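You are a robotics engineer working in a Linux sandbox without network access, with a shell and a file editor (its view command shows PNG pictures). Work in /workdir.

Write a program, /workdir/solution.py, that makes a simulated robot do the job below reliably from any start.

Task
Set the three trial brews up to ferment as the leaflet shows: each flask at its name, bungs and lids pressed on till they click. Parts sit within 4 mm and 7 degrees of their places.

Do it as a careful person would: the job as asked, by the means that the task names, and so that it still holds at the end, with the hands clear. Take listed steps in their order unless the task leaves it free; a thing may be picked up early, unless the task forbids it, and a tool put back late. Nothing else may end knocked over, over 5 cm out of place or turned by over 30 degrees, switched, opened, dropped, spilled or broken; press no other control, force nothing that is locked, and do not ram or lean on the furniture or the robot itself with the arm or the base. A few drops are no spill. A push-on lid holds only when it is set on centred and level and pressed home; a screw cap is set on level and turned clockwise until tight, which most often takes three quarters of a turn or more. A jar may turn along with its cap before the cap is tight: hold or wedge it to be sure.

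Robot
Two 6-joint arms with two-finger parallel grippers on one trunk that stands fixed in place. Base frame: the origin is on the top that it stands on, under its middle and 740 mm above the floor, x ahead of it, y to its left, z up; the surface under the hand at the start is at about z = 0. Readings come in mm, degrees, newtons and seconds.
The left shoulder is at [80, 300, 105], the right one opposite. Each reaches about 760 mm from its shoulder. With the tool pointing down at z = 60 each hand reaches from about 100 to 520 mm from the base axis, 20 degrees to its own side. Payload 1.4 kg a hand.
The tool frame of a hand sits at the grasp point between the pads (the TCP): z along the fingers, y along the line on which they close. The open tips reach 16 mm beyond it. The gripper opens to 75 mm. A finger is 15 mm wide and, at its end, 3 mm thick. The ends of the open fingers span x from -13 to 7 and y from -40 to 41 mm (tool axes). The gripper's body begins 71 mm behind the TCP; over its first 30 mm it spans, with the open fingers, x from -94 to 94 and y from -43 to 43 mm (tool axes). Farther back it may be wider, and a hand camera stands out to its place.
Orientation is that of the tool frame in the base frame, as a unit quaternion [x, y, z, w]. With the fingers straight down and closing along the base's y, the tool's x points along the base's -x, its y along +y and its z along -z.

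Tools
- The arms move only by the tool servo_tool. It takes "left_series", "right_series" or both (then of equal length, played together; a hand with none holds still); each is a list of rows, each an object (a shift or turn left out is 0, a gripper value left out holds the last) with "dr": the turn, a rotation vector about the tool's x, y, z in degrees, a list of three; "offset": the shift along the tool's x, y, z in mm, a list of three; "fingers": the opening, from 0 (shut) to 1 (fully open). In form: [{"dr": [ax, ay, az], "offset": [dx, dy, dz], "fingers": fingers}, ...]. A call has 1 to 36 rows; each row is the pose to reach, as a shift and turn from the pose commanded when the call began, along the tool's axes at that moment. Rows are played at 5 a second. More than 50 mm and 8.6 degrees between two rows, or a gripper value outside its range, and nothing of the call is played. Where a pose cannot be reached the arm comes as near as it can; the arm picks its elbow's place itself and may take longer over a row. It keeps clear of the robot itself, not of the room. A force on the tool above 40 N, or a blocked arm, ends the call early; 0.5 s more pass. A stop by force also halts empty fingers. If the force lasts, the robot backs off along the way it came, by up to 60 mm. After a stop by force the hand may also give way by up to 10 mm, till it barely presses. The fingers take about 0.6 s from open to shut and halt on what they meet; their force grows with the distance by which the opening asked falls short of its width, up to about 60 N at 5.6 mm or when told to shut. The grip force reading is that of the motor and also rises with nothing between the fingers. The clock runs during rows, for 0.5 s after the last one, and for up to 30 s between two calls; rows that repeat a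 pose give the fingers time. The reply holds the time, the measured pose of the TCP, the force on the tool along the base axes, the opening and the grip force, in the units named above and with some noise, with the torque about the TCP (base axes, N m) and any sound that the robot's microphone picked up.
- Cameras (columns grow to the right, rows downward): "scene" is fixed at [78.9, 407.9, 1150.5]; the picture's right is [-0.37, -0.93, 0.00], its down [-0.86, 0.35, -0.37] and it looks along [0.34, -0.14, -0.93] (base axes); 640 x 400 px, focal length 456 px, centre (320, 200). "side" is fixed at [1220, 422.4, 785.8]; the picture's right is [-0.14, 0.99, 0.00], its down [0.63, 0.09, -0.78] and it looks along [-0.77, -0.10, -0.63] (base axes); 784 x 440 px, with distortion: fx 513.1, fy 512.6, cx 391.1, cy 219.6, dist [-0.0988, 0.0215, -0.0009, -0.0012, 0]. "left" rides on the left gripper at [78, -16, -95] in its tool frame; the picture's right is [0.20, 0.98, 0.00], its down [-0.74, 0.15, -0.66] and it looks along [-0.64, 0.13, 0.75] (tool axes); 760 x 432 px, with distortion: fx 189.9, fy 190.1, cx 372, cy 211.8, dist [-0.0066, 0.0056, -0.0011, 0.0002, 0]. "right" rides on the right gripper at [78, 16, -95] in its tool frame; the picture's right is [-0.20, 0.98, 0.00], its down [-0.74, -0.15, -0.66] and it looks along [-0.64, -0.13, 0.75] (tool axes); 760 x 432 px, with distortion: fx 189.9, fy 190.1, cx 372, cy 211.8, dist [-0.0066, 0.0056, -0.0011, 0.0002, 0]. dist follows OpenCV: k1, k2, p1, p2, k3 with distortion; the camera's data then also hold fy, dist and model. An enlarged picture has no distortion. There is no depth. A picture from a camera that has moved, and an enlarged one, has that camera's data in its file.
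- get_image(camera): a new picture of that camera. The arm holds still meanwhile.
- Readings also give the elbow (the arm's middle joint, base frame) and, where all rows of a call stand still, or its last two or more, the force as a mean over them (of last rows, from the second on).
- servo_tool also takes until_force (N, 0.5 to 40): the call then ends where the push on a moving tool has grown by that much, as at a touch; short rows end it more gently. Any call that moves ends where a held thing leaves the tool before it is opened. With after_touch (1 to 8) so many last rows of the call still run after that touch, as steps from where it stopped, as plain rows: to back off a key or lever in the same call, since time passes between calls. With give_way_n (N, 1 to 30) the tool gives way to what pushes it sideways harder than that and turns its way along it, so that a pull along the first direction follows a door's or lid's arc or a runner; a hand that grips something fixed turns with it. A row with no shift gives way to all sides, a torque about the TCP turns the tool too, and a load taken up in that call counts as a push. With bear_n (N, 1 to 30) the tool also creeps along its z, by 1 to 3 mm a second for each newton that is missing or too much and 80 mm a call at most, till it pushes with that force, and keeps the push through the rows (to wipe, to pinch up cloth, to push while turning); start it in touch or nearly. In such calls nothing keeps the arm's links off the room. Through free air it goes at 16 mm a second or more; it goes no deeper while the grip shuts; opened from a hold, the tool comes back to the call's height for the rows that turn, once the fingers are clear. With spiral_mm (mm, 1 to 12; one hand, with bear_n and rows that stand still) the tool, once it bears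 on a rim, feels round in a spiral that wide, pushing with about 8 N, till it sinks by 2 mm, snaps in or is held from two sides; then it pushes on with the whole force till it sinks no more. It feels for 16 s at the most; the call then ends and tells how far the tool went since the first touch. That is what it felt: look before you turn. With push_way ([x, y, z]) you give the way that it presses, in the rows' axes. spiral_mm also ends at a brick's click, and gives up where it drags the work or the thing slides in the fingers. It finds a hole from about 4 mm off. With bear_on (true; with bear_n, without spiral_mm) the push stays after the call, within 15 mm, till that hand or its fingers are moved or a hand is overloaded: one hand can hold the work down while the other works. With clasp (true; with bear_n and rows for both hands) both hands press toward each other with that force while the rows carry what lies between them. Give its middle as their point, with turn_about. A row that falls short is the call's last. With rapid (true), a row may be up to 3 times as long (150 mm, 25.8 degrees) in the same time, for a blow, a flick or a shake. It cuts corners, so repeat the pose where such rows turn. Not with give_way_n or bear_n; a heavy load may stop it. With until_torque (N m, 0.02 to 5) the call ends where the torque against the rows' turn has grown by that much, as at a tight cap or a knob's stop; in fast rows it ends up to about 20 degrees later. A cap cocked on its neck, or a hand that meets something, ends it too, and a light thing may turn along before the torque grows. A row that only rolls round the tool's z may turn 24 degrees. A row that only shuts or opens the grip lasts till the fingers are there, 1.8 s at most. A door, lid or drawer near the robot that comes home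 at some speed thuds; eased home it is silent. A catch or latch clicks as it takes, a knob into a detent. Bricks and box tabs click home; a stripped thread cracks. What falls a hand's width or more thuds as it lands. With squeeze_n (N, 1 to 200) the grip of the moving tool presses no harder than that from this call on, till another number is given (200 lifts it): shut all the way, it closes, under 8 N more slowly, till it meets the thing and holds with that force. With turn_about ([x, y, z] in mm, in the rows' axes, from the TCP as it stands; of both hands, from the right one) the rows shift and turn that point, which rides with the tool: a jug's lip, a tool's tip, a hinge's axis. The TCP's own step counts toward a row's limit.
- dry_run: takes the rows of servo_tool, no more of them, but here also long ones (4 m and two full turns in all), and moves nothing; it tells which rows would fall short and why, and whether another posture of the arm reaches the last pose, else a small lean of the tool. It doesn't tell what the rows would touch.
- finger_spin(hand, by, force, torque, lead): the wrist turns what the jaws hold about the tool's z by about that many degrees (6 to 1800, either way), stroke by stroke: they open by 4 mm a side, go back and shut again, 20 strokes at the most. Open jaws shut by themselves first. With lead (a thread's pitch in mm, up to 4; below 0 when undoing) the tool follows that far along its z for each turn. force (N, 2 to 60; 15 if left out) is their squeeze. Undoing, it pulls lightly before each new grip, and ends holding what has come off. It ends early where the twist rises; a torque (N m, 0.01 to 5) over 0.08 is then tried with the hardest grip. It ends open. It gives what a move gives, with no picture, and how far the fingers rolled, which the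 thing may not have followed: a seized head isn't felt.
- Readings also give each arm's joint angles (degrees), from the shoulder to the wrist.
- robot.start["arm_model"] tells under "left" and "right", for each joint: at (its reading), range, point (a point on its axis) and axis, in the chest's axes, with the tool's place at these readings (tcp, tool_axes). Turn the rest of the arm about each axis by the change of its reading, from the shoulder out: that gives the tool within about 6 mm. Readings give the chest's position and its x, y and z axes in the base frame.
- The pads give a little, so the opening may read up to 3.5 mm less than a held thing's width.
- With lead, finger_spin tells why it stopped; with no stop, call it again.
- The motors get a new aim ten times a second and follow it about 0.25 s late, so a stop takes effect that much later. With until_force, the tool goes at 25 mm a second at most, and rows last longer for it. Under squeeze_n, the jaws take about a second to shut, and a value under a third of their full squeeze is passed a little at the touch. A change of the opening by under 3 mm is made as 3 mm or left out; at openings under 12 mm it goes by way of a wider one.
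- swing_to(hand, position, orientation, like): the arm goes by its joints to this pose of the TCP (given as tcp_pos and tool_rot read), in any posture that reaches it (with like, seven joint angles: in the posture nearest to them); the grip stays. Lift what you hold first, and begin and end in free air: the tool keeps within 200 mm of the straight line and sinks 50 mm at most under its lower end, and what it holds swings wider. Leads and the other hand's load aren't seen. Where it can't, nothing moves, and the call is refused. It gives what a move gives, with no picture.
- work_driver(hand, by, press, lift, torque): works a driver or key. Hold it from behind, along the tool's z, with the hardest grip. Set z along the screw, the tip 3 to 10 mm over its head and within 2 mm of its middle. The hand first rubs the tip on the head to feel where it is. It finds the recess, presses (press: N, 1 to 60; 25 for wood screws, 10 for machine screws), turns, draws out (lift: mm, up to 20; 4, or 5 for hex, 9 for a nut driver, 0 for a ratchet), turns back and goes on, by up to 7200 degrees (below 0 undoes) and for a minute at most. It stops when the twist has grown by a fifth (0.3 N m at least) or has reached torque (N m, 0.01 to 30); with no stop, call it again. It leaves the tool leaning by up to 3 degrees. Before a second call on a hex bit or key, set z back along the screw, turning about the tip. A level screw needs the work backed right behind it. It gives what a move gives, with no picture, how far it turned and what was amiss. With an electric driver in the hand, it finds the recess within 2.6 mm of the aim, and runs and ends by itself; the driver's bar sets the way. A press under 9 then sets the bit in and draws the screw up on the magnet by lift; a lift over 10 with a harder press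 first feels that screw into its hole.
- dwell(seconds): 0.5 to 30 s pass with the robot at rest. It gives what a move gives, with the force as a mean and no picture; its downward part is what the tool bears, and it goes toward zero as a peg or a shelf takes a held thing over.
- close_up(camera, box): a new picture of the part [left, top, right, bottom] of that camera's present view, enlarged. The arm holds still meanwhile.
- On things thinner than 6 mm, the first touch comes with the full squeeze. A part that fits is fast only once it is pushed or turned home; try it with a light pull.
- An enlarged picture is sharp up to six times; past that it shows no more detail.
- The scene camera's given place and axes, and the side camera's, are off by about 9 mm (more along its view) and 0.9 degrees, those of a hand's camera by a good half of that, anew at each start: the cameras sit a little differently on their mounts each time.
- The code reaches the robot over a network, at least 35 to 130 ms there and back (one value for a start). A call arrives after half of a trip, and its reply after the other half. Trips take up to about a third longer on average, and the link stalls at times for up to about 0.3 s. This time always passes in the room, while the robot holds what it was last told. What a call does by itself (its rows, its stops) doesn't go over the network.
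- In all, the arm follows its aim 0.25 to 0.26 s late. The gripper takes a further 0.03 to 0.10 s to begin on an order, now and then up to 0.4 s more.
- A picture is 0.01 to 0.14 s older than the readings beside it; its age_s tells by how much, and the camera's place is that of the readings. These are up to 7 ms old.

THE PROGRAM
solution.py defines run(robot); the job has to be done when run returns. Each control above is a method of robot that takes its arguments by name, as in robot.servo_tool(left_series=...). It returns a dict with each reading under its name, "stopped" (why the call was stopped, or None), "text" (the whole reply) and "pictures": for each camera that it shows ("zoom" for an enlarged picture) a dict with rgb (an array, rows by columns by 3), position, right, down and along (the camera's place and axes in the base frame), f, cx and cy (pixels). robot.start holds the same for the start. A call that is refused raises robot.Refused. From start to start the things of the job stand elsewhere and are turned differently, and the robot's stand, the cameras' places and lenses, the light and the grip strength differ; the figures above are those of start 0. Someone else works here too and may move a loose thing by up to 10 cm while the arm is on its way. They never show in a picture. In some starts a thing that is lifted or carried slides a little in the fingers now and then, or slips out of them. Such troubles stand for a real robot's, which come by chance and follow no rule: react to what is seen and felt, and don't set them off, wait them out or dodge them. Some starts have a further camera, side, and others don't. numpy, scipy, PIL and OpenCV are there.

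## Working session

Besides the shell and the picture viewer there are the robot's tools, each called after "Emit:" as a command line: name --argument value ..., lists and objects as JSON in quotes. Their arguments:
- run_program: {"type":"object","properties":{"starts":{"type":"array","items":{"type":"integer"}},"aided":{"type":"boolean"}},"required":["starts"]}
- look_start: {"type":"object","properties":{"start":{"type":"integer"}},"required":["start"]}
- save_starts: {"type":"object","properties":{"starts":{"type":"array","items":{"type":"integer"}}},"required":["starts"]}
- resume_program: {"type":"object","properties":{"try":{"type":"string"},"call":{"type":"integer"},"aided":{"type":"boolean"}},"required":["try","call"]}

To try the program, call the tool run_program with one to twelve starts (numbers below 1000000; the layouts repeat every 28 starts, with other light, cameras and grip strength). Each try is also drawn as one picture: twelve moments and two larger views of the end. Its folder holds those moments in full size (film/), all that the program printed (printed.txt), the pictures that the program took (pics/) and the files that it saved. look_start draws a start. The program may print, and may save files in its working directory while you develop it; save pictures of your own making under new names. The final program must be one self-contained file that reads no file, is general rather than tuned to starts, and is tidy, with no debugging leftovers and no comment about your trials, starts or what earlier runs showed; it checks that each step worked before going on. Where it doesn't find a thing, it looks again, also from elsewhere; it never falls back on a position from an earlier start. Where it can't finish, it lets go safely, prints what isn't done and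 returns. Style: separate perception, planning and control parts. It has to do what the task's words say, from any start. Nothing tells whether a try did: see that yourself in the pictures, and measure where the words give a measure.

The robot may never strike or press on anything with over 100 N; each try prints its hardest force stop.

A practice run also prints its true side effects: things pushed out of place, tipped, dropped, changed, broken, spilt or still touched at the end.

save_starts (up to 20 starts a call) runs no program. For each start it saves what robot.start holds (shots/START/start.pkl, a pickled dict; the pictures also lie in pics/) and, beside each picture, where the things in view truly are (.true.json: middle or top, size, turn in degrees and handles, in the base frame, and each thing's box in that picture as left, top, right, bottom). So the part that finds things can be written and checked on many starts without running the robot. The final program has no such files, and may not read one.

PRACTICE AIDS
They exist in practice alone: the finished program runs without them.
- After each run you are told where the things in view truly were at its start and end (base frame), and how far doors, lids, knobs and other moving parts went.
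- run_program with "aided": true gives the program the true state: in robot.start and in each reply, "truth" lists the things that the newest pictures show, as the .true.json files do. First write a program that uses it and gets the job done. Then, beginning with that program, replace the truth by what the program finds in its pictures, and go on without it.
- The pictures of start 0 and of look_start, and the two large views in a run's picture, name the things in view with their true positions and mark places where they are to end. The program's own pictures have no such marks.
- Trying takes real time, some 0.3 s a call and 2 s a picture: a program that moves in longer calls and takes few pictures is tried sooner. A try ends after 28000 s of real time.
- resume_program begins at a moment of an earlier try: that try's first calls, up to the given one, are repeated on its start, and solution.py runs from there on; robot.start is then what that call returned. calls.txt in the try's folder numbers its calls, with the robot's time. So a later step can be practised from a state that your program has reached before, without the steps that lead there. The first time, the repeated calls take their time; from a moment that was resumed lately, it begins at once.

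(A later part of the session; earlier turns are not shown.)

```bash
cd /workdir; grep "holder\|missing\|cup\|tube" runs/095_start273/log.txt | cut -c1-110 | awk '/fit tube/{n++; if(n%12!=1) next} {print}' | head -70
```

```text
 [19] fit holder [354. -49.] (0.3, 99)
 [19] fit holder [354. -49.] (0.33, 100)
 [20] fit holder [490. 851.] (0.05, 87)
 [20] fit holder [490. 851.] (0.05, 87)
 [21] fit holder [133. 496.] (0.17, 107)
 [21] fit holder [133. 496.] (0.04, 81)
 missing ['holder', 'float', 'cup', 'tube']
 [42] fit holder [352. -48.] (0.27, 109)
 [42] fit holder [352. -48.] (0.35, 100)
 [43] fit holder [547. 911.] (0.17, 87)
 [43] fit holder [547. 911.] (0.12, 111)
 [44] fit holder [457. 821.] (0.05, 87)
 [44] fit holder [457. 821.] (0.13, 109)
 missing ['holder', 'float', 'cup', 'tube']
 [55] fit holder [-159. -271.] (0.24, 99)
 [55] fit holder [-159. -271.] (0.24, 100)
 [56] fit holder [ -75. -354.] (0.21, 74)
 [56] fit holder [ -75. -354.] (0.61, 23)
 [62] fit cup [-134. -307.] (0.13, 104)
 [63] fit cup [ -84. -356.] (0.1, 35)
 [64] fit tube [ -31. -409.] None
 missing ['float', 'cup', 'tube']
 [75] fit cup [-133. -306.] (0.13, 105)
 [76] fit cup [ -83. -355.] (0.09, 103)
 [77] fit tube [ -30. -408.] None
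 missing ['float', 'cup', 'tube']
 [88] fit cup [-134. -307.] (0.15, 104)
 [89] fit cup [ -84. -356.] (0.13, 38)
 [90] fit tube [ -31. -410.] None
 missing ['float', 'cup', 'tube']
 [96] fit holder [350. -48.] (0.31, 99)
 [96] fit holder [350. -48.] (0.36, 100)
 [97] fit holder [145. 511.] (0.03, 56)
 [97] fit holder [145. 511.] (0.08, 14)
 [98] fit holder [500. 861.] (0.18, 87)
 [98] fit holder [500. 861.] (0.13, 111)
 missing ['holder', 'float', 'cup', 'tube']
 [105] fit holder [377. -32.] (0.32, 95)
 [105] fit holder [377. -32.] (0.33, 94)
 [106] fit holder [235. 587.] (0.22, 104)
 [106] fit holder [235. 587.] (0.22, 107)
 [107] fit holder [354. 677.] (0.14, 111)
 [107] fit holder [354. 677.] (0.25, 109)
 [108] fit holder [169. 486.] (0.27, 80)
 [108] fit holder [169. 486.] (0.46, 29)
 [114] fit cup [221. 570.] (0.08, 111)
 [115] fit cup [171. 521.] (0.19, 47)
 [116] fit tube [117. 469.] None
 missing ['float', 'cup', 'tube']
 [118] fit cup [221. 570.] (0.0, 95)
 [119] fit cup [171. 521.] (0.0, 23)
 [120] fit tube [117. 469.] None
 missing ['float', 'cup', 'tube']
 [124] fit cup [221. 570.] None
 [125] fit cup [171. 521.] None
 [126] fit tube [117. 469.] None
 missing ['cup', 'tube']
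 [130] fit cup [221. 570.] (0.01, 94)
 [131] fit cup [171. 521.] (0.01, 91)
 [132] fit tube [117. 469.] (0.12, 58)
 missing ['cup', 'tube']
 missing ['cup', 'tube']
 missing ['cup', 'tube']
 [136] fit cup [221. 570.] (0.05, 100)
 [137] fit cup [171. 521.] (0.03, 104)
 [138] fit tube [117. 469.] (0.02, 32)
 missing ['cup', 'tube']
 [142] fit cup [221. 570.] (0.01, 93)
 [143] fit cup [171. 521.] (0.01, 90)
 [144] fit tube [117. 469.] (0.0, 25)
```

```bash
cd /workdir && cat src/f_find.py && sed -n 1,80p runs/095_start273/log.txt && ls runs/095_start273/pics
```

```text
# ======================================================================================
# PERCEPTION: finding things whose place isn't known
# ======================================================================================

def rim(half_length, half_width, height):
    """Points round a level rectangle."""
    sides = [(x, s * half_width, height) for x in np.linspace(-half_length, half_length, 9) for s in (-1, 1)]
    ends = [(s * half_length, y, height) for y in np.linspace(-0.7, 0.7, 4) * half_width for s in (-1, 1)]
    return np.array(sides + ends)


class Marks:
    """Points in a thing that show its colour, and points just beside it. A round thing's x faces the camera."""

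    def __init__(self, material, inside, beside, brightness=(0, 9), oblong=False, bench=0.8):
        """brightness: the least and the most, as a share of the bench's; bench: how much it counts beside it."""
        self.material, self.inside, self.beside = MATERIAL_INDEX[material], np.vstack(inside), np.vstack(beside)
        self.brightness, self.oblong, self.bench = brightness, oblong, bench
        self.radius = np.hypot(*self.inside[:, :2].T).max()


MARKS = {
    "leaflet": Marks("paper", [rim(203, 90, 4), rim(203, 45, 130), rim(203, 1, 257)],
                     [rim(222, 110, 0), rim(222, 50, 130), rim(210, 0, 282)], (0.4, 9), oblong=True, bench=0),
    "stand": Marks("dark", [rim(192, 30, 20), rim(192, 52, 12)], [rim(216, 72, 12)], (0, 1.15), oblong=True),
    "holder": Marks("wood", [rim(92, 28, 24), rim(60, 28, 10)], [rim(118, 52, 16)], oblong=True),
    "water": Marks("blue", [ring(15, 114), ring(22, 112)], [ring(36, 110, 14)]),
    **{name: Marks(name, [ring(34, 98, 7, 0.4), ring(34, 88, 7, 0.4), ring(7, 152, 6)],
                   [ring(48, 10, 8, 0.5), ring(48, 115, 8, 0.5) * (-1, 1, 1)], (0.4 * (name != "plum"), 9), bench=0.9)
       for name in BREWS},
    "bung": Marks("red", [ring(10, 27), ring(16, 24)], [ring(29, 20, 14)]),
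    "lid": Marks("green", [ring(7, 10), ring(17, 9)], [ring(29, 6, 14)]),
    "float": Marks("yellow", [ring(6, 8, 5), ring(6, 17, 5), ring(6, 26, 5)], [ring(21, 15, 14)]),
}


class Scan:
    """Looks through a whole picture for the colours of things that stand on the bench."""

    AREA = np.stack(np.meshgrid(np.arange(-150, 1050, 7.0), np.arange(-850, 950, 7.0), 0), -1)[:, :, 0]

    def __init__(self, eyes, camera, ignore=()):
        """Leaves out the robot, and the known things but for those to ignore."""
        self.picture, self.rng = eyes.take(camera), eyes.rng
        self.to_camera, self.eye = inverse(camera.pose), camera.pose[:3, 3]
        self.smooth = cv2.GaussianBlur(self.picture.rgb, (0, 0), 0.6)
        self.bench = likeness(self.smooth, MATERIAL_INDEX["table"])
        brightness = self.smooth.sum(-1)
        self.brightness = brightness / np.median(brightness[self.bench >= min(0.9, self.bench.max())])
        self.covered = np.zeros(brightness.shape, np.uint8)
        hulls, balls = eyes.robot_parts(camera)
        ball = np.vstack([ring(1, 0), ring(0.7, 0.7), ring(0.7, -0.7)])
        for x, y, z, radius in balls:
            self.cover(apply(self.to_camera, radius * ball + (x, y, z)))
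        for hull in hulls + [hull for thing in eyes.world.things if thing not in ignore for hull in thing.hulls()]:
            self.cover(apply(self.to_camera, hull.corners))
        self.area = self._bench_area()
        self.tree = KDTree(self.area[:, :2])

    def _bench_area(self):
        """The points of the grid that lie on the bench, in view and not at its very edge."""
        points = apply(self.to_camera, self.AREA)
        in_view = self.picture.contains(points)
        hue = chroma(self.picture.colours(self.picture.project(points), self.smooth))
        bare = in_view & (np.linalg.norm(hue - MATERIAL_CHROMA[MATERIAL_INDEX["table"]], axis=-1) < 0.04)
        bare = cv2.morphologyEx(np.uint8(bare), cv2.MORPH_OPEN, np.ones((7, 7)), borderValue=0)
        _, labels, stats, _ = cv2.connectedComponentsWithStats(bare)
        sizes = stats[labels, cv2.CC_STAT_AREA] * bare
        bench = np.zeros_like(bare)
        if sizes.any():
            cv2.fillConvexPoly(bench, cv2.convexHull(cv2.findNonZero(np.uint8(sizes > 0.15 * sizes.max()))), 1)
        return self.AREA[in_view & (cv2.erode(bench, np.ones((5, 5))) > 0)]

    def cover(self, corners):
        """Leaves out a convex solid, given in the camera's axes."""
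        if corners[:, 2].min() > 15:
            cv2.fillConvexPoly(self.covered, cv2.convexHull(np.int32(self.picture.project(corners).round())), 1)

    def _maps(self, marks):
        """For each pixel: how well it suits the thing, how well its surroundings, and whether it is seen."""
        own = likeness(self.smooth, marks.material) ** 2
        own *= (self.brightness > marks.brightness[0]) & (self.brightness < marks.brightness[1])
        maps = np.dstack([own, (1 - marks.bench * (1 - self.bench)) * (1 - own), np.ones_like(own)])
        maps[self.covered > 0] = maps[[0, -1]] = maps[:, [0, -1]] = 0
        return np.float32(maps)

    def _sample(self, maps, points, spots):
        """The means of the maps over points, for each spot (x, y, yaw)."""
        placed = np.einsum("nij,mj->nmi", turn(2, spots[:, 2]), points) + spots[:, None] * (1, 1, 0)
        return self.picture.colours(self.picture.project(apply(self.to_camera, placed)), maps).mean(1)

    def _scores(self, maps, marks, spots):
        if not marks.oblong:
            spots[:, 2] = np.arctan2(self.eye[1] - spots[:, 1], self.eye[0] - spots[:, 0])
        inside, beside = self._sample(maps, marks.inside, spots), self._sample(maps, marks.beside, spots)
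        scores = inside[:, 0] / (0.3 + 0.7 * inside[:, 2]) * beside[:, 1] / (0.2 + 0.8 * beside[:, 2])
        return scores * np.isfinite(self.tree.query(spots[:, :2], distance_upper_bound=0.4 * marks.radius + 8)[0])

    def candidates(self, kind, most):
        """The likeliest poses of a kind of thing, in the camera's axes and best first."""
        marks = MARKS[kind]
        maps = self._maps(marks)
        if not len(self.area):
            return []
        seeds = self.area[self._sample(maps, np.array([(0, 0, marks.inside[:, 2].mean())]), self.area)[:, 0] > 0.3]
        if not len(seeds):
            return []
        scatter = np.array([0.3 * marks.radius + 3, 0.3 * marks.radius + 3, 0.5])
        spots = self.rng.choice(seeds, min(8 * len(seeds), 20000 if marks.oblong else 5000))
        spots[:, 2] = self.rng.uniform(0, np.pi, len(spots))
        spots += turn(2, spots[:, 2])[..., 0] * marks.radius * self.rng.uniform(-0.8, 0.8, (len(spots), 1))
        for shrink in (1, 0.6, 0.35, 0.2, 0.1, 0.05, 0):
            scores = self._scores(maps, marks, spots)
            leaders = self._apart(spots, scores, 0.5 * marks.radius + 10, 2 * most + 8)
            best, best_scores = spots[leaders], scores[leaders]
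            spots = np.repeat(best, 150 if marks.oblong else 30, axis=0)
            spots = np.vstack([best, spots + shrink * scatter * self.rng.standard_normal(spots.shape)])
        return [self.to_camera @ upright((*best[k, :2], 0), best[k, 2])
                for k in self._apart(best, best_scores, marks.radius + 12, most) if best_scores[k] > 0.12]

    @staticmethod
    def _apart(spots, scores, apart, most):
        kept, scores = [], scores.copy()
        while len(kept) < most and scores.max() > -1:
            kept.append(int(scores.argmax()))
            scores[np.linalg.norm(spots[:, :2] - spots[kept[-1], :2], axis=1) < apart] = -2
        return kept


class Finder:
    """Puts the things of the job into the world, and finds those again that have left their place."""

    COUNTS = {"stand": 1, "holder": 1, "bung": 3, "lid": 2, "float": 2, "water": 1, "leaflet": 1,
              "plum": 1, "cider": 1, "ginger": 1, "cup": 2, "tube": 1}
    ON_BENCH = spread((60, 60, 0.3), (0.1, 0.1, 30))

    def __init__(self, eyes):
        self.eyes, self.world = eyes, eyes.world

    def missing(self):
        return [kind for kind, count in self.COUNTS.items() if len(self.world.all(kind)) < count]

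    def doubt_holder(self):
        """If what stands in the holder wasn't found, the holder may have been mistaken: it is forgotten."""
        if {"cup", "tube"} & set(self.missing()):
            self.world.things = [thing for thing in self.world.things if thing.root.kind != "holder"]

    def search(self, camera, least_view):
        """Adds those of the missing things of which the camera shows at least some share."""
        scan = Scan(self.eyes, camera)
        for kind in filter(self._wanted, self.COUNTS):
            for seen in scan.candidates(kind, self.COUNTS[kind] + 3):
                if not self._wanted(kind):
                    break
                found, sighting = self._confirm(camera, kind, camera.pose @ seen, least_view)
                if found in self.missing():
                    thing = self.world.add(Body(found, frame()), self.ON_BENCH)
                    self.world.things.append(thing)
                    self._stand_at(thing, camera, sighting)
                    for hull in thing.shape.hulls:
                        scan.cover(apply(sighting.pose, hull.corners))
        if self.world.all("holder"):
            self._search_holder(camera, self.world.one("holder"))

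    def _wanted(self, kind):
        """Whether to look for a kind's colour. From above, any flask may be as pale as the ginger beer."""
        return kind in MARKS and bool({kind, *BREWS * (kind == "ginger")} & set(self.missing()))

    def _colours(self, camera, picture, points, thing=None, ignore=()):
        """The colours of those points of a thing that nothing else hides."""
        shown = camera.sees(points) & ~self.eyes.hidden_test(camera, ignore)(thing, points)
        return picture.colours(picture.project(apply(inverse(camera.pose), points))[None])[0, shown]

    def _brew(self, camera, picture, pose, ignore):
        """What a flask holds. Glass and label are as pale as ginger beer, so that is the one with no strong colour."""
        points = apply(pose, np.vstack([ring(r, z, 20) for r in (8, 20, 30) for z in range(15, 125, 5)]))
        colours = self._colours(camera, picture, points, ignore=ignore)
        counts = {name: np.sum(likeness(colours, MATERIAL_INDEX[name]) > 0.6) for name in BREWS}
        counts["ginger"] = 0.04 * len(colours)
        return max(counts, key=counts.get) if len(colours) > 0.3 * len(points) else None

    def _faded(self, camera, picture, thing):
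        """Whether a thing's colour is missing where the picture should show it."""
        marks, pose = MARKS[thing.kind], thing.pose
        x, y, z = camera.pose[:3, 3] - pose[:3, 3]
        points = apply(pose if marks.oblong else upright(pose[:3, 3], np.arctan2(y, x)), marks.inside)
        colours = self._colours(camera, picture, points, thing)
        return (len(colours) > 0.6 * len(points) and marks.radius * picture.focal[0] > 2 * np.linalg.norm((x, y, z))
                and likeness(colours, marks.material).mean() < 0.35)

    def strayed(self, camera, picture):
        """The things on the bench that seem to have left their places."""
        return [thing for thing in self.world.things if thing.parent is None and thing.kind in MARKS
                and thing.kind != "leaflet" and self._faded(camera, picture, thing)]

    def trace(self, thing, camera):
        """Looks for a thing where it was, then on what it stood on wherever that is now, and then on the bench."""
        if thing.parent is not None and not self.eyes.look(camera, [thing.root]):
            self.find_again(thing.root, camera)
        return bool(self.eyes.look(camera, [thing])) or self.find_again(thing, camera)

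    def find_again(self, thing, camera):
        """Looks for a thing on the bench, beginning near where it was."""
        if thing.kind not in MARKS:
            return False
        riders = [other for other in self.world.things if thing in (other, other.root)]
        if MARKS[thing.kind].oblong and self.eyes.in_view(camera, thing, riders) < 0.8:
            return False          # with an end hidden, it may only seem to have slid along
        scan, looks = Scan(self.eyes, camera, riders), {thing.kind, "ginger" if thing.kind in BREWS else thing.kind}
        found = [camera.pose @ seen for kind in looks for seen in scan.candidates(kind, 4)]
        for pose in sorted(found, key=lambda pose: np.linalg.norm(pose[:2, 3] - thing.pose[:2, 3])):
            kind, sighting = self._confirm(camera, thing.kind, pose, 0.4, riders)
            if kind == thing.kind:
                self._stand_at(thing, camera, sighting)
                return True
        return False

    def _stand_at(self, thing, camera, sighting):
        pose = camera.pose @ sighting.pose
        self.world.reset(thing, upright(pose[:3, 3] * (1, 1, 0), yaw_of(pose)), None, self.ON_BENCH)
        self.eyes.believe(camera, thing, sighting)

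    def _occupied(self, kind, pose, ignore=()):
        foot = apply(pose, SHAPES[kind].middle * (1, 1, 0) + (0, 0, 6))
        return any(hull.distance(foot) < 0 for thing in self.world.things if thing not in ignore
                   and thing.kind != "leaflet" for hull in thing.hulls())

    def _fit(self, camera, picture, kind, pose, sigmas, ignore=()):
        hidden, view = self.eyes.hidden_test(camera, ignore), camera.pose
        return EdgeFit(picture, SHAPES[kind], inverse(view) @ pose, np.diag(sigmas ** 2),
                       lambda points: hidden(None, apply(view, points)), self.eyes.rng).best()

    def _confirm(self, camera, kind, pose, least_view, ignore=()):
        """What a close-up shows where a kind of thing seems to stand: its kind and sighting, or (None, None)."""
        slack = 4 + 0.1 * MARKS[kind].radius
        box = camera.box_round(apply(pose, SHAPES[kind].corners), 3 * slack)
        if (box is None or self._occupied(kind, pose, ignore)
                or self.eyes.in_view(camera, Body(kind, pose), ignore) < least_view):
            return None, None
        picture, sigmas = self.eyes.take(camera, box), spread((slack, slack, 10), (1.2, 1.2, 4))
        if kind in BREWS:
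            kind = self._brew(camera, picture, pose, ignore)
            if kind is None:
                return None, None
        fits = [self._fit(camera, picture, kind, pose @ upright((0, 0, 0), yaw), sigmas, ignore)
                for yaw in ((0, np.pi) if MARKS[kind].oblong else (0,))]
        fits = [(kind, sighting) for sighting in fits if sighting and sighting.quality > Eyes.GOOD
                and not self._occupied(kind, camera.pose @ sighting.pose, ignore)
                and (kind not in BREWS or kind == self._brew(camera, picture, camera.pose @ sighting.pose, ignore))]
        return max(fits, key=lambda fit: fit[1].quality, default=(None, None))

    def _search_holder(self, camera, holder):
        """The cups stand in their seats, and the tube in its socket, turned any way."""
        wanted = [("cup", [upright(seat)]) for seat in CUP_SEATS]
        wanted.append(("tube", [upright(TUBE_SEAT, yaw) for yaw in np.arange(12) * np.pi / 6]))
        for kind, guesses in wanted:
            if any(np.linalg.norm(thing.local[:3, 3] - guesses[0][:3, 3]) < 20 for thing in self.world.all(kind)):
                continue
            corners = np.concatenate([apply(holder.pose @ guess, SHAPES[kind].corners) for guess in guesses])
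            picture = self.eyes.close_up(camera, [holder], corners)
            if picture is None:
                continue
            fits = [self._fit(camera, picture, kind, holder.pose @ guess, spread(2.5, (1.5, 1.5, 12)))
                    for guess in guesses]
            best = max(filter(None, fits), key=lambda fit: fit.quality * min(fit.count, 70), default=None)
            if best is not None and best.quality > Eyes.GOOD:
                local = upright(guesses[0][:3, 3], yaw_of(inverse(holder.pose) @ camera.pose @ best.pose))
                thing = self.world.add(Body(kind, local, holder), spread((0.7, 0.7, 0.5), (1, 1, 5)))
                self.world.things.append(thing)
                self.eyes.believe(camera, thing, best)


fingers left None
fingers right None
[16 t13] survey
 [18] fit stand [402. 210.] (0.24, 192)
 [18] fit stand [402. 210.] (0.53, 198)
 [19] fit holder [354. -49.] (0.3, 99)
 [19] fit holder [354. -49.] (0.33, 100)
 [20] fit holder [490. 851.] (0.05, 87)
 [20] fit holder [490. 851.] (0.05, 87)
 [21] fit holder [133. 496.] (0.17, 107)
 [21] fit holder [133. 496.] (0.04, 81)
 [22] fit bung [195. -42.] (0.91, 90)
 [23] fit bung [ 171. -119.] (0.9, 92)
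 [24] fit bung [227.  29.] (0.91, 87)
 [25] fit lid [  61. -123.] (0.91, 76)
 [26] fit lid [ 83. 122.] (0.87, 66)
 [27] fit float [798.  12.] (0.2, 71)
 [28] fit float [476. 479.] (0.18, 65)
 [29] fit float [409.  19.] (0.27, 67)
 [30] fit float [ 278. -100.] (0.13, 69)
 [31] fit float [440. 442.] (0.14, 63)
 [32] fit water [631. 283.] (0.78, 122)
 [33] fit leaflet [643. -22.] (0.68, 76)
 [33] fit leaflet [643. -22.] (0.59, 68)
 [34] fit plum [715. 387.] (0.67, 209)
 [35] fit cider [442. 459.] (0.67, 182)
 [36] fit cider [309. -64.] (0.2, 193)
 [37] fit cider [415. -14.] (0.13, 198)
 [38] fit ginger [610. 505.] (0.52, 202)
 missing ['holder', 'float', 'cup', 'tube']
 [38 t13] park L 1.22
 [39 t22] park R -0.52
 [42] fit holder [352. -48.] (0.27, 109)
 [42] fit holder [352. -48.] (0.35, 100)
 [43] fit holder [547. 911.] (0.17, 87)
 [43] fit holder [547. 911.] (0.12, 111)
 [44] fit holder [457. 821.] (0.05, 87)
 [44] fit holder [457. 821.] (0.13, 109)
 [45] fit float [410.  18.] (0.3, 68)
 [46] fit float [ 280. -100.] (0.12, 68)
 [47] fit float [152. 111.] (0.32, 62)
 [48] fit float [356. -17.] (0.15, 68)
 [49] fit float [329. -34.] (0.15, 69)
 missing ['holder', 'float', 'cup', 'tube']
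 [50] round left gi 
 [51] round right st pl ci gi wa 
 [51 t24] park L -0.52
 [52 t32] park R 0.52
 [55] fit holder [-159. -271.] (0.24, 99)
 [55] fit holder [-159. -271.] (0.24, 100)
 [56] fit holder [ -75. -354.] (0.21, 74)
 [56] fit holder [ -75. -354.] (0.61, 23)
 [57] fit float [410.  18.] (0.29, 68)
 [58] fit float [ 280. -101.] (0.13, 69)
 [59] fit float [392.  10.] (0.13, 69)
 [60] fit float [361. -14.] (0.15, 69)
 [61] fit float [329. -36.] (0.14, 68)
 [62] fit cup [-134. -307.] (0.13, 104)
 [63] fit cup [ -84. -356.] (0.1, 35)
 [64] fit tube [ -31. -409.] None
 [64] fit tube [ -31. -409.] (0.31, 23)
 [64] fit tube [ -31. -409.] (0.15, 85)
 [64] fit tube [ -31. -409.] None
 [64] fit tube [ -31. -409.] None
 [64] fit tube [ -31. -409.] None
 [64] fit tube [ -31. -409.] None
 [64] fit tube [ -31. -409.] None
 [64] fit tube [ -31. -409.] None
 [64] fit tube [ -31. -409.] None
 [64] fit tube [ -31. -409.] None
 [64] fit tube [ -31. -409.] None
 missing ['float', 'cup', 'tube']
 [65] round left st pl ci gi wa 
 [66] round right 
 [66 t35] park L 0.44
 [67 t41] park R 0.00
 [70] fit float [411.  19.] (0.31, 67)
 [71] fit float [ 281. -100.] (0.15, 70)
 [72] fit float [393.  10.] (0.14, 69)
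 [73] fit float [152. 110.] (0.33, 63)
000_left.json
000_left.png
000_right.json
000_right.png
000_scene.json
000_scene.png
000_side.json
000_side.png
001_scene.json
001_scene.png
002_right.json
002_right.png
003_left.json
003_left.png
004_side.json
004_side.png
005_scene.json
005_scene.png
006_side.json
006_side.png
011_left.json
011_left.png
012_zoom.json
012_zoom.png
017_right.json
017_right.png
018_zoom.json
018_zoom.png
019_scene.json
019_scene.png
020_zoom.json
020_zoom.png
021_zoom.json
021_zoom.png
022_zoom.json
022_zoom.png
023_zoom.json
023_zoom.png
024_zoom.json
024_zoom.png
025_zoom.json
025_zoom.png
026_zoom.json
026_zoom.png
027_zoom.json
027_zoom.png
028_zoom.json
028_zoom.png
029_zoom.json
029_zoom.png
030_zoom.json
030_zoom.png
031_zoom.json
031_zoom.png
032_zoom.json
032_zoom.png
033_zoom.json
033_zoom.png
034_zoom.json
034_zoom.png
035_zoom.json
035_zoom.png
036_zoom.json
036_zoom.png
037_zoom.json
037_zoom.png
038_zoom.json
038_zoom.png
039_zoom.json
039_zoom.png
040_zoom.json
040_zoom.png
044_scene.json
044_scene.png
045_zoom.json
045_zoom.png
046_zoom.json
046_zoom.png
047_zoom.json
047_zoom.png
048_zoom.json
048_zoom.png
049_zoom.json
049_zoom.png
050_zoom.json
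050_zoom.png
051_zoom.json
051_zoom.png
052_zoom.json
052_zoom.png
053_left.json
053_left.png
054_right.json
054_right.png
058_scene.json
058_scene.png
059_zoom.json
059_zoom.png
060_zoom.json
060_zoom.png
061_zoom.json
061_zoom.png
062_zoom.json
062_zoom.png
063_zoom.json
063_zoom.png
064_zoom.json
064_zoom.png
065_zoom.json
065_zoom.png
066_zoom.json
066_zoom.png
067_zoom.json
067_zoom.png
068_zoom.json
068_zoom.png
069_left.json
069_left.png
070_right.json
070_right.png
074_scene.json
074_scene.png
075_zoom.json
075_zoom.png
076_zoom.json
076_zoom.png
077_zoom.json
077_zoom.png
078_zoom.json
078_zoom.png
079_zoom.json
079_zoom.png
080_zoom.json
080_zoom.png
081_zoom.json
081_zoom.png
082_zoom.json
082_zoom.png
083_left.json
083_left.png
084_right.json
084_right.png
088_scene.json
088_scene.png
089_zoom.json
089_zoom.png
090_zoom.json
090_zoom.png
091_zoom.json
091_zoom.png
092_zoom.json
092_zoom.png
093_zoom.json
093_zoom.png
094_zoom.json
094_zoom.png
095_zoom.json
095_zoom.png
096_zoom.json
096_zoom.png
097_left.json
097_left.png
098_right.json
098_right.png
102_scene.json
102_scene.png
103_zoom.json
103_zoom.png
104_zoom.json
104_zoom.png
105_zoom.json
105_zoom.png
106_zoom.json
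106_zoom.png
107_zoom.json
107_zoom.png
108_zoom.json
108_zoom.png
109_zoom.json
109_zoom.png
110_zoom.json
110_zoom.png
111_right.json
111_right.png
112_zoom.json
112_zoom.png
113_zoom.json
113_zoom.png
114_zoom.json
114_zoom.png
115_zoom.json
115_zoom.png
116_zoom.json
116_zoom.png
117_zoom.json
117_zoom.png
118_zoom.json
118_zoom.png
119_zoom.json
119_zoom.png
120_zoom.json
120_zoom.png
121_zoom.json
121_zoom.png
122_zoom.json
122_zoom.png
123_zoom.json
123_zoom.png
124_left.json
124_left.png
125_zoom.json
125_zoom.png
126_zoom.json
126_zoom.png
127_zoom.json
127_zoom.png
128_side.json
128_side.png
129_zoom.json
129_zoom.png
130_zoom.json
130_zoom.png
132_zoom.json
132_zoom.png
133_zoom.json
133_zoom.png
134_zoom.json
134_zoom.png
138_scene.json
138_scene.png
139_zoom.json
139_zoom.png
140_zoom.json
140_zoom.png
141_zoom.json
141_zoom.png
142_right.json
142_right.png
143_left.json
143_left.png
144_side.json
144_side.png
145_zoom.json
145_zoom.png
146_zoom.json
146_zoom.png
147_zoom.json
147_zoom.png
151_scene.json
151_scene.png
152_zoom.json
152_zoom.png
153_zoom.json
153_zoom.png
154_zoom.json
154_zoom.png
155_right.json
155_right.png
156_left.json
156_left.png
157_zoom.json
157_zoom.png
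158_zoom.json
158_zoom.png
159_zoom.json
159_zoom.png
160_side.json
160_side.png
161_zoom.json
161_zoom.png
162_zoom.json
162_zoom.png
163_zoom.json
163_zoom.png
167_scene.json
167_scene.png
168_zoom.json
168_zoom.png
169_zoom.json
169_zoom.png
170_zoom.json
170_zoom.png
171_right.json
171_right.png
172_left.json
172_left.png
173_zoom.json
173_zoom.png
174_side.json
174_side.png
175_zoom.json
175_zoom.png
176_zoom.json
176_zoom.png
177_zoom.json
177_zoom.png
```

```bash
cd /workdir && cat src/k_task.py && cat tools/build.sh && cat tools/dev.py
```

```text
# ======================================================================================
# TASK
# ======================================================================================

AIRLOCKED = ("plum", "cider")
# The leaflet's steps in their order. Each is a list of (kind of thing, brew that it is for), in any order.
LEAFLET = [[(name, name) for name in VESSELS[::-1]],
           [("bung", name) for name in BREWS[::-1]],
           *([(kind, name) for name in AIRLOCKED] for kind in ("cup", "float", "lid")),
           [("tube", "ginger")]]
LOOKOUT = np.array([0, -20, -10, -12, 0, 0]) * DEG
# Bearings of the left and the right arm, counted outwards, for looking past them and with them.
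BEARINGS = np.array([(70, -30), (-30, 30), (25, 0), (110, 70)]) * DEG
PARKED = 70 * DEG


class Job:
    TRIES = 8

    def __init__(self, robot):
        self.link, self.world = Link(robot), World()
        arms = [Arm(self.link, self.world, side) for side in self.world.hands]
        self.eyes = Eyes(self.link, self.world)
        self.finder, self.planner = Finder(self.eyes), Planner(self.world)
        self.handlers = {arm.hand: Handler(arm, self.finder, self.planner) for arm in arms}
        self.placed = {}

    # ---------------------------------------------------------------- finding

    def wake(self):
        """Raises the arms over everything that may stand on the bench, and sets the cameras up."""
        for camera in self.eyes.fixed:
            self.eyes.balance_colours(camera, self.eyes.take(camera))
        for hand, handler in self.handlers.items():
            handler.arm.synchronise()
            handler.arm.open(OPEN)
            handler.arm.back_off(max(225 - hand.home[2], 10) * UP, 0.4)
            handler.arm.follow_postures(np.linspace(hand.posture, LOOKOUT + hand.posture * np.eye(6)[0], 20), 0.6)
            self.eyes.balance_colours(handler.camera, self.eyes.take(handler.camera))
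            self.eyes.find_fingers(handler.camera)

    def lookouts(self):
        """Yields with the arms turned one way after another."""
        for bearings in BEARINGS:
            for handler, bearing in zip(self.handlers.values(), bearings):
                with contextlib.suppress(Failure):
                    handler.park(bearing)
            yield

    def survey(self):
        """Finds all things: from overhead where they show plainly, and else with any camera and in any part."""
        def search(cameras, least_view):
            for camera in cameras:
                if self.finder.missing():
                    self.finder.search(camera, least_view)
            self.world.fence = Fence(self.world)

        search([self.eyes.overhead], 0.8)
        for count, _ in enumerate(self.lookouts(), 1):
            search([self.eyes.overhead], 0.8 - 0.1 * count)
            for handler in self.handlers.values():
                self.eyes.look_round(handler.camera, self.eyes.take(handler.camera))
            if count >= 3 and not self.finder.missing():
                return
        self.finder.doubt_holder()
        for _ in self.lookouts():
            search(self.eyes.cameras.values(), 0.3)
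            if not self.finder.missing():
                return
        raise Failure("not found: " + ", ".join(self.finder.missing()))

    def find(self, thing):
        """Finds a thing that was lost from sight, with any camera and the arms in any place."""
        for _ in itertools.chain([None], self.lookouts()):
            if any(self.finder.trace(thing, camera) for camera in self.eyes.cameras.values()):
                return
        raise Lost(thing)

    # ---------------------------------------------------------------- placing

    def seat(self, kind, name):
        if kind in VESSELS:
            return well_seat(self.world.one("stand"), name)
        if kind == "bung":
            return bung_seat(self.placed[name, name])
        if kind == "cup":
            return cup_seat(self.placed["bung", name])
        if kind == "tube":
            return TubeSeat(self.placed["bung", name], self.placed["water", "water"])
        return (float_seat if kind == "float" else lid_seat)(self.placed["cup", name])

    def spare(self, kind, name):
        """The things that can fill a target: the one that is in it but not fast, or else those in no target."""
        spare = [thing for thing in self.world.all(kind) if thing not in self.placed.values()]
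        return ([thing for thing in spare if thing.parent is self.seat(kind, name).base]
                or [thing for thing in spare if thing.root.kind != "stand"])

    def choose(self, targets):
        """A target and a transfer to it; else a transfer that brings a thing nearer, and no target."""
        for self.world.daring in (0.0, 0.5, 1.0):
            for target in targets:
                transfer = self.planner.direct(self.spare(*target), self.seat(*target))
                if transfer:
                    return target, transfer
            for target in targets:
                for thing in self.spare(*target):
                    transfer = self.planner.ferry(thing, self.seat(*target))
                    if transfer:
                        return None, transfer
        self.world.berth = 0.0
        raise Failure(f"no arm can bring the {targets[0][0]} to its place")

    def place(self, targets):
        """Fills one of the targets, or gets nearer to that."""
        target, transfer = self.choose(targets)
        handler = self.handlers[transfer.hand]
        for other in self.handlers.values():
            if other is not handler:
                with contextlib.suppress(Failure):
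                    other.park(PARKED)
        self.insist(handler, lambda: handler.load or handler.take(transfer.thing, transfer.grip, transfer.seat))
        self.insist(handler, lambda: handler.put(transfer.seat))
        if target and handler.clicked:
            self.placed[target] = transfer.thing
        handler.confirm(transfer.thing, transfer.seat)
        if target:
            self.check_float(handler, transfer.thing)
            self.placed[target] = transfer.thing

    def insist(self, handler, action):
        """Does something, and again after a failure as long as the hand keeps its hold."""
        for _ in range(2):
            try:
                return action()
            except Failure as failure:
                if handler.load is None or not handler.has_hold():
                    raise
                self.recover(failure)
        return action()

    def check_float(self, handler, thing):
        """A float is hidden in its cup, but for a look from above."""
        if thing.kind == "float":
            for bearing in BEARINGS[:, 0]:
                with contextlib.suppress(Failure):
                    handler.park(bearing)
                seen = self.eyes.sees_float(self.eyes.overhead, thing.parent)
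                if seen:
                    return
                if seen is not None and self.finder.find_again(thing, self.eyes.overhead):
                    raise Failure("the float has fallen beside its cup")

    def recover(self, failure):
        lost = [failure.thing] if isinstance(failure, Lost) else []
        for handler in self.handlers.values():
            lost.append(handler.notice_drop())
            handler.withdraw()
        for thing in filter(None, dict.fromkeys(lost)):
            if thing.held:
                self.handlers[thing.parent].watch(thing)
            else:
                self.find(thing)
        self.placed = {target: thing for target, thing in self.placed.items() if thing.parent}

    def step(self, targets):
        """Does one step of the leaflet."""
        trouble = None
        for _ in range(self.TRIES + len(targets)):
            try:
                if trouble:
                    self.recover(trouble)
                for handler in self.handlers.values():
                    handler.put_aside()
                self.place([target for target in targets if target not in self.placed])
                trouble, self.world.berth, self.planner.whim = None, 0.0, 0.0
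            except (Failure, np.linalg.LinAlgError) as failure:
                trouble, self.planner.whim = failure, 0.5 * bool(trouble)
            if all(target in self.placed for target in targets):
                return
        raise trouble or Failure("too many tries")

    def work(self):
        if not self.world.things:
            self.wake()
            self.survey()
        for targets in LEAFLET:
            if any(target not in self.placed for target in targets):
                self.step(targets)

    def leave(self):
        """Lets go of what is held, and takes the hands clear."""
        for handler in self.handlers.values():
            for action in (handler.notice_drop, handler.put_aside, handler.put_aside, handler.set_down,
                           lambda: handler.park(PARKED)):
                with contextlib.suppress(Failure):
                    action()

    def undone(self):
        return [f"{kind} ({name})" for targets in LEAFLET for kind, name in targets if (kind, name) not in self.placed]


def run(robot):
    job = Job(robot)
    try:
        job.work()
    except Failure as failure:
        print(f"Stopped, because {failure}. Not in place: {', '.join(job.undone())}.")
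    finally:
        job.leave()
#!/bin/bash
# build.sh final | build.sh STOP [RESUME [extra.py]]
cd /workdir
cat src/[a-y]_*.py > solution.py
if [ "$1" != final ]; then
  printf '\nSTOP=%s; RESUME="%s"; EXTRA=None\n' "${1:-None}" "$2" >> solution.py
  cat tools/debug.py $3 >> solution.py
fi
python3 -m py_compile solution.py
import sys,json,pickle,glob,time
exec(''.join(open(f).read() for f in sorted(glob.glob('/workdir/src/[a-y]_*.py'))))
np.set_printoptions(precision=2,suppress=True,linewidth=180)
def load(path):
    d=json.load(open(path[:-4]+'.json')); d['rgb']=cv2.imread(path)[:,:,::-1].copy(); return d
def draw(pic,items,scale=1,img=None):
    if img is None: img=cv2.resize(np.clip(pic.rgb,0,255).astype(np.uint8),None,fx=scale,fy=scale,interpolation=cv2.INTER_CUBIC)
    for shape,pose,col in items:
        if getattr(shape,'pieces',1):
            o=shape.outline(inverse(pose)[:3,3]); P=apply(pose,o.points[o.seen])
        else: P=apply(pose,shape.corners)
        P=P[pic.contains(P)]
        for u in (pic.project(P)+.5)*scale-.5: cv2.circle(img,(int(u[0]*16),int(u[1]*16)),16 if getattr(shape,'pieces',1) else 64,col,-1,cv2.LINE_AA,4)
    return img
def grid(imgs,cols,path,w=None):
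    if w: imgs=[cv2.resize(i,(w,int(i.shape[0]*w/i.shape[1])),interpolation=cv2.INTER_AREA) for i in imgs]
    H=max(i.shape[0] for i in imgs);W=max(i.shape[1] for i in imgs);rows=(len(imgs)+cols-1)//cols
    s=np.zeros((H*rows,W*cols,3),np.uint8)
    for k,i in enumerate(imgs): s[k//cols*H:k//cols*H+i.shape[0],k%cols*W:k%cols*W+i.shape[1]]=i
    cv2.imwrite(path,s[:,:,::-1])
KIND={'flask stand':'stand','cider flask':'cider','plum wine flask':'plum','ginger beer flask':'ginger','catch jar':'water','airlock cup':'cup','airlock float':'float','bored bung':'bung','airlock lid':'lid','airlock holder':'holder','blow-off tube':'tube','leaflet':'leaflet'}
def true_bodies(s):
    sys.path.insert(0,'/workdir/tools'); from truth import things
    out=[]
    for t in things(s):
        k=KIND[t['name']]; y=t['yaw']*DEG; p=np.array([*t['centre'][:2],t['foot_top_z'][0]])
        if k=='tube': y+=np.pi; p=p-46.3*np.array([np.cos(y),np.sin(y),0])
        out.append((k,upright(p,y)))
    return out
class _U(pickle.Unpickler):
    def persistent_load(s, p): return None if p in ('robot','none') else SHAPES[p[6:]] if p[:6] == 'shape:' else globals()[p[6:]]
def checkpoint(path): return _U(open(path,'rb')).load()
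def picture_at(run, job, side='left', which=-1):
    cam=job.eyes.cameras[side]; want=(cam.parent.kinematics.forward(cam.parent.read)@cam.local)[:3,3]
    fs=[f for f in sorted(glob.glob(run+'/pics/*zoom.json')) if np.linalg.norm(json.load(open(f))['position']-want)<.4]
    return Picture(load(fs[which][:-5]+'.png'),cam.balance), fs
def pic_of(run,n,job,side='left'):
    """the first close-up of the hand camera after move n"""
    k=Kinematics(side); cam=job.eyes.cameras[side]; m=[m for m in pickle.load(open(f'{run}/moves.pkl','rb')) if m['n']<=n and m['side']==side][-1]
    J={f:json.load(open(f))['position'] for f in sorted(glob.glob(f'{run}/pics/*zoom.json'))}; want=(k.forward(m['read'])@cam.local)[:3,3]
    f=min(J,key=lambda f:np.linalg.norm(J[f]-want)); return Picture(load(f[:-5]+'.png'),cam.balance),m,f
def pic_files(run):
    """call number -> json file of its picture (whole tries only)"""
    calls=[int(l.split()[0]) for l in open(run+'/calls.txt') if l.split()[-1] in ('get_image','close_up')]
    fs=sorted((f for f in glob.glob(run+'/pics/*.json') if 'true' not in f and int(f.split('/')[-1].split('_')[0])>0),key=lambda f:int(f.split('/')[-1].split('_')[0]))
    return dict(zip(calls,fs))
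def pic_at(run,n,balance=np.ones(3)): return Picture(load(pic_files(run)[n][:-5]+'.png'),balance)
```

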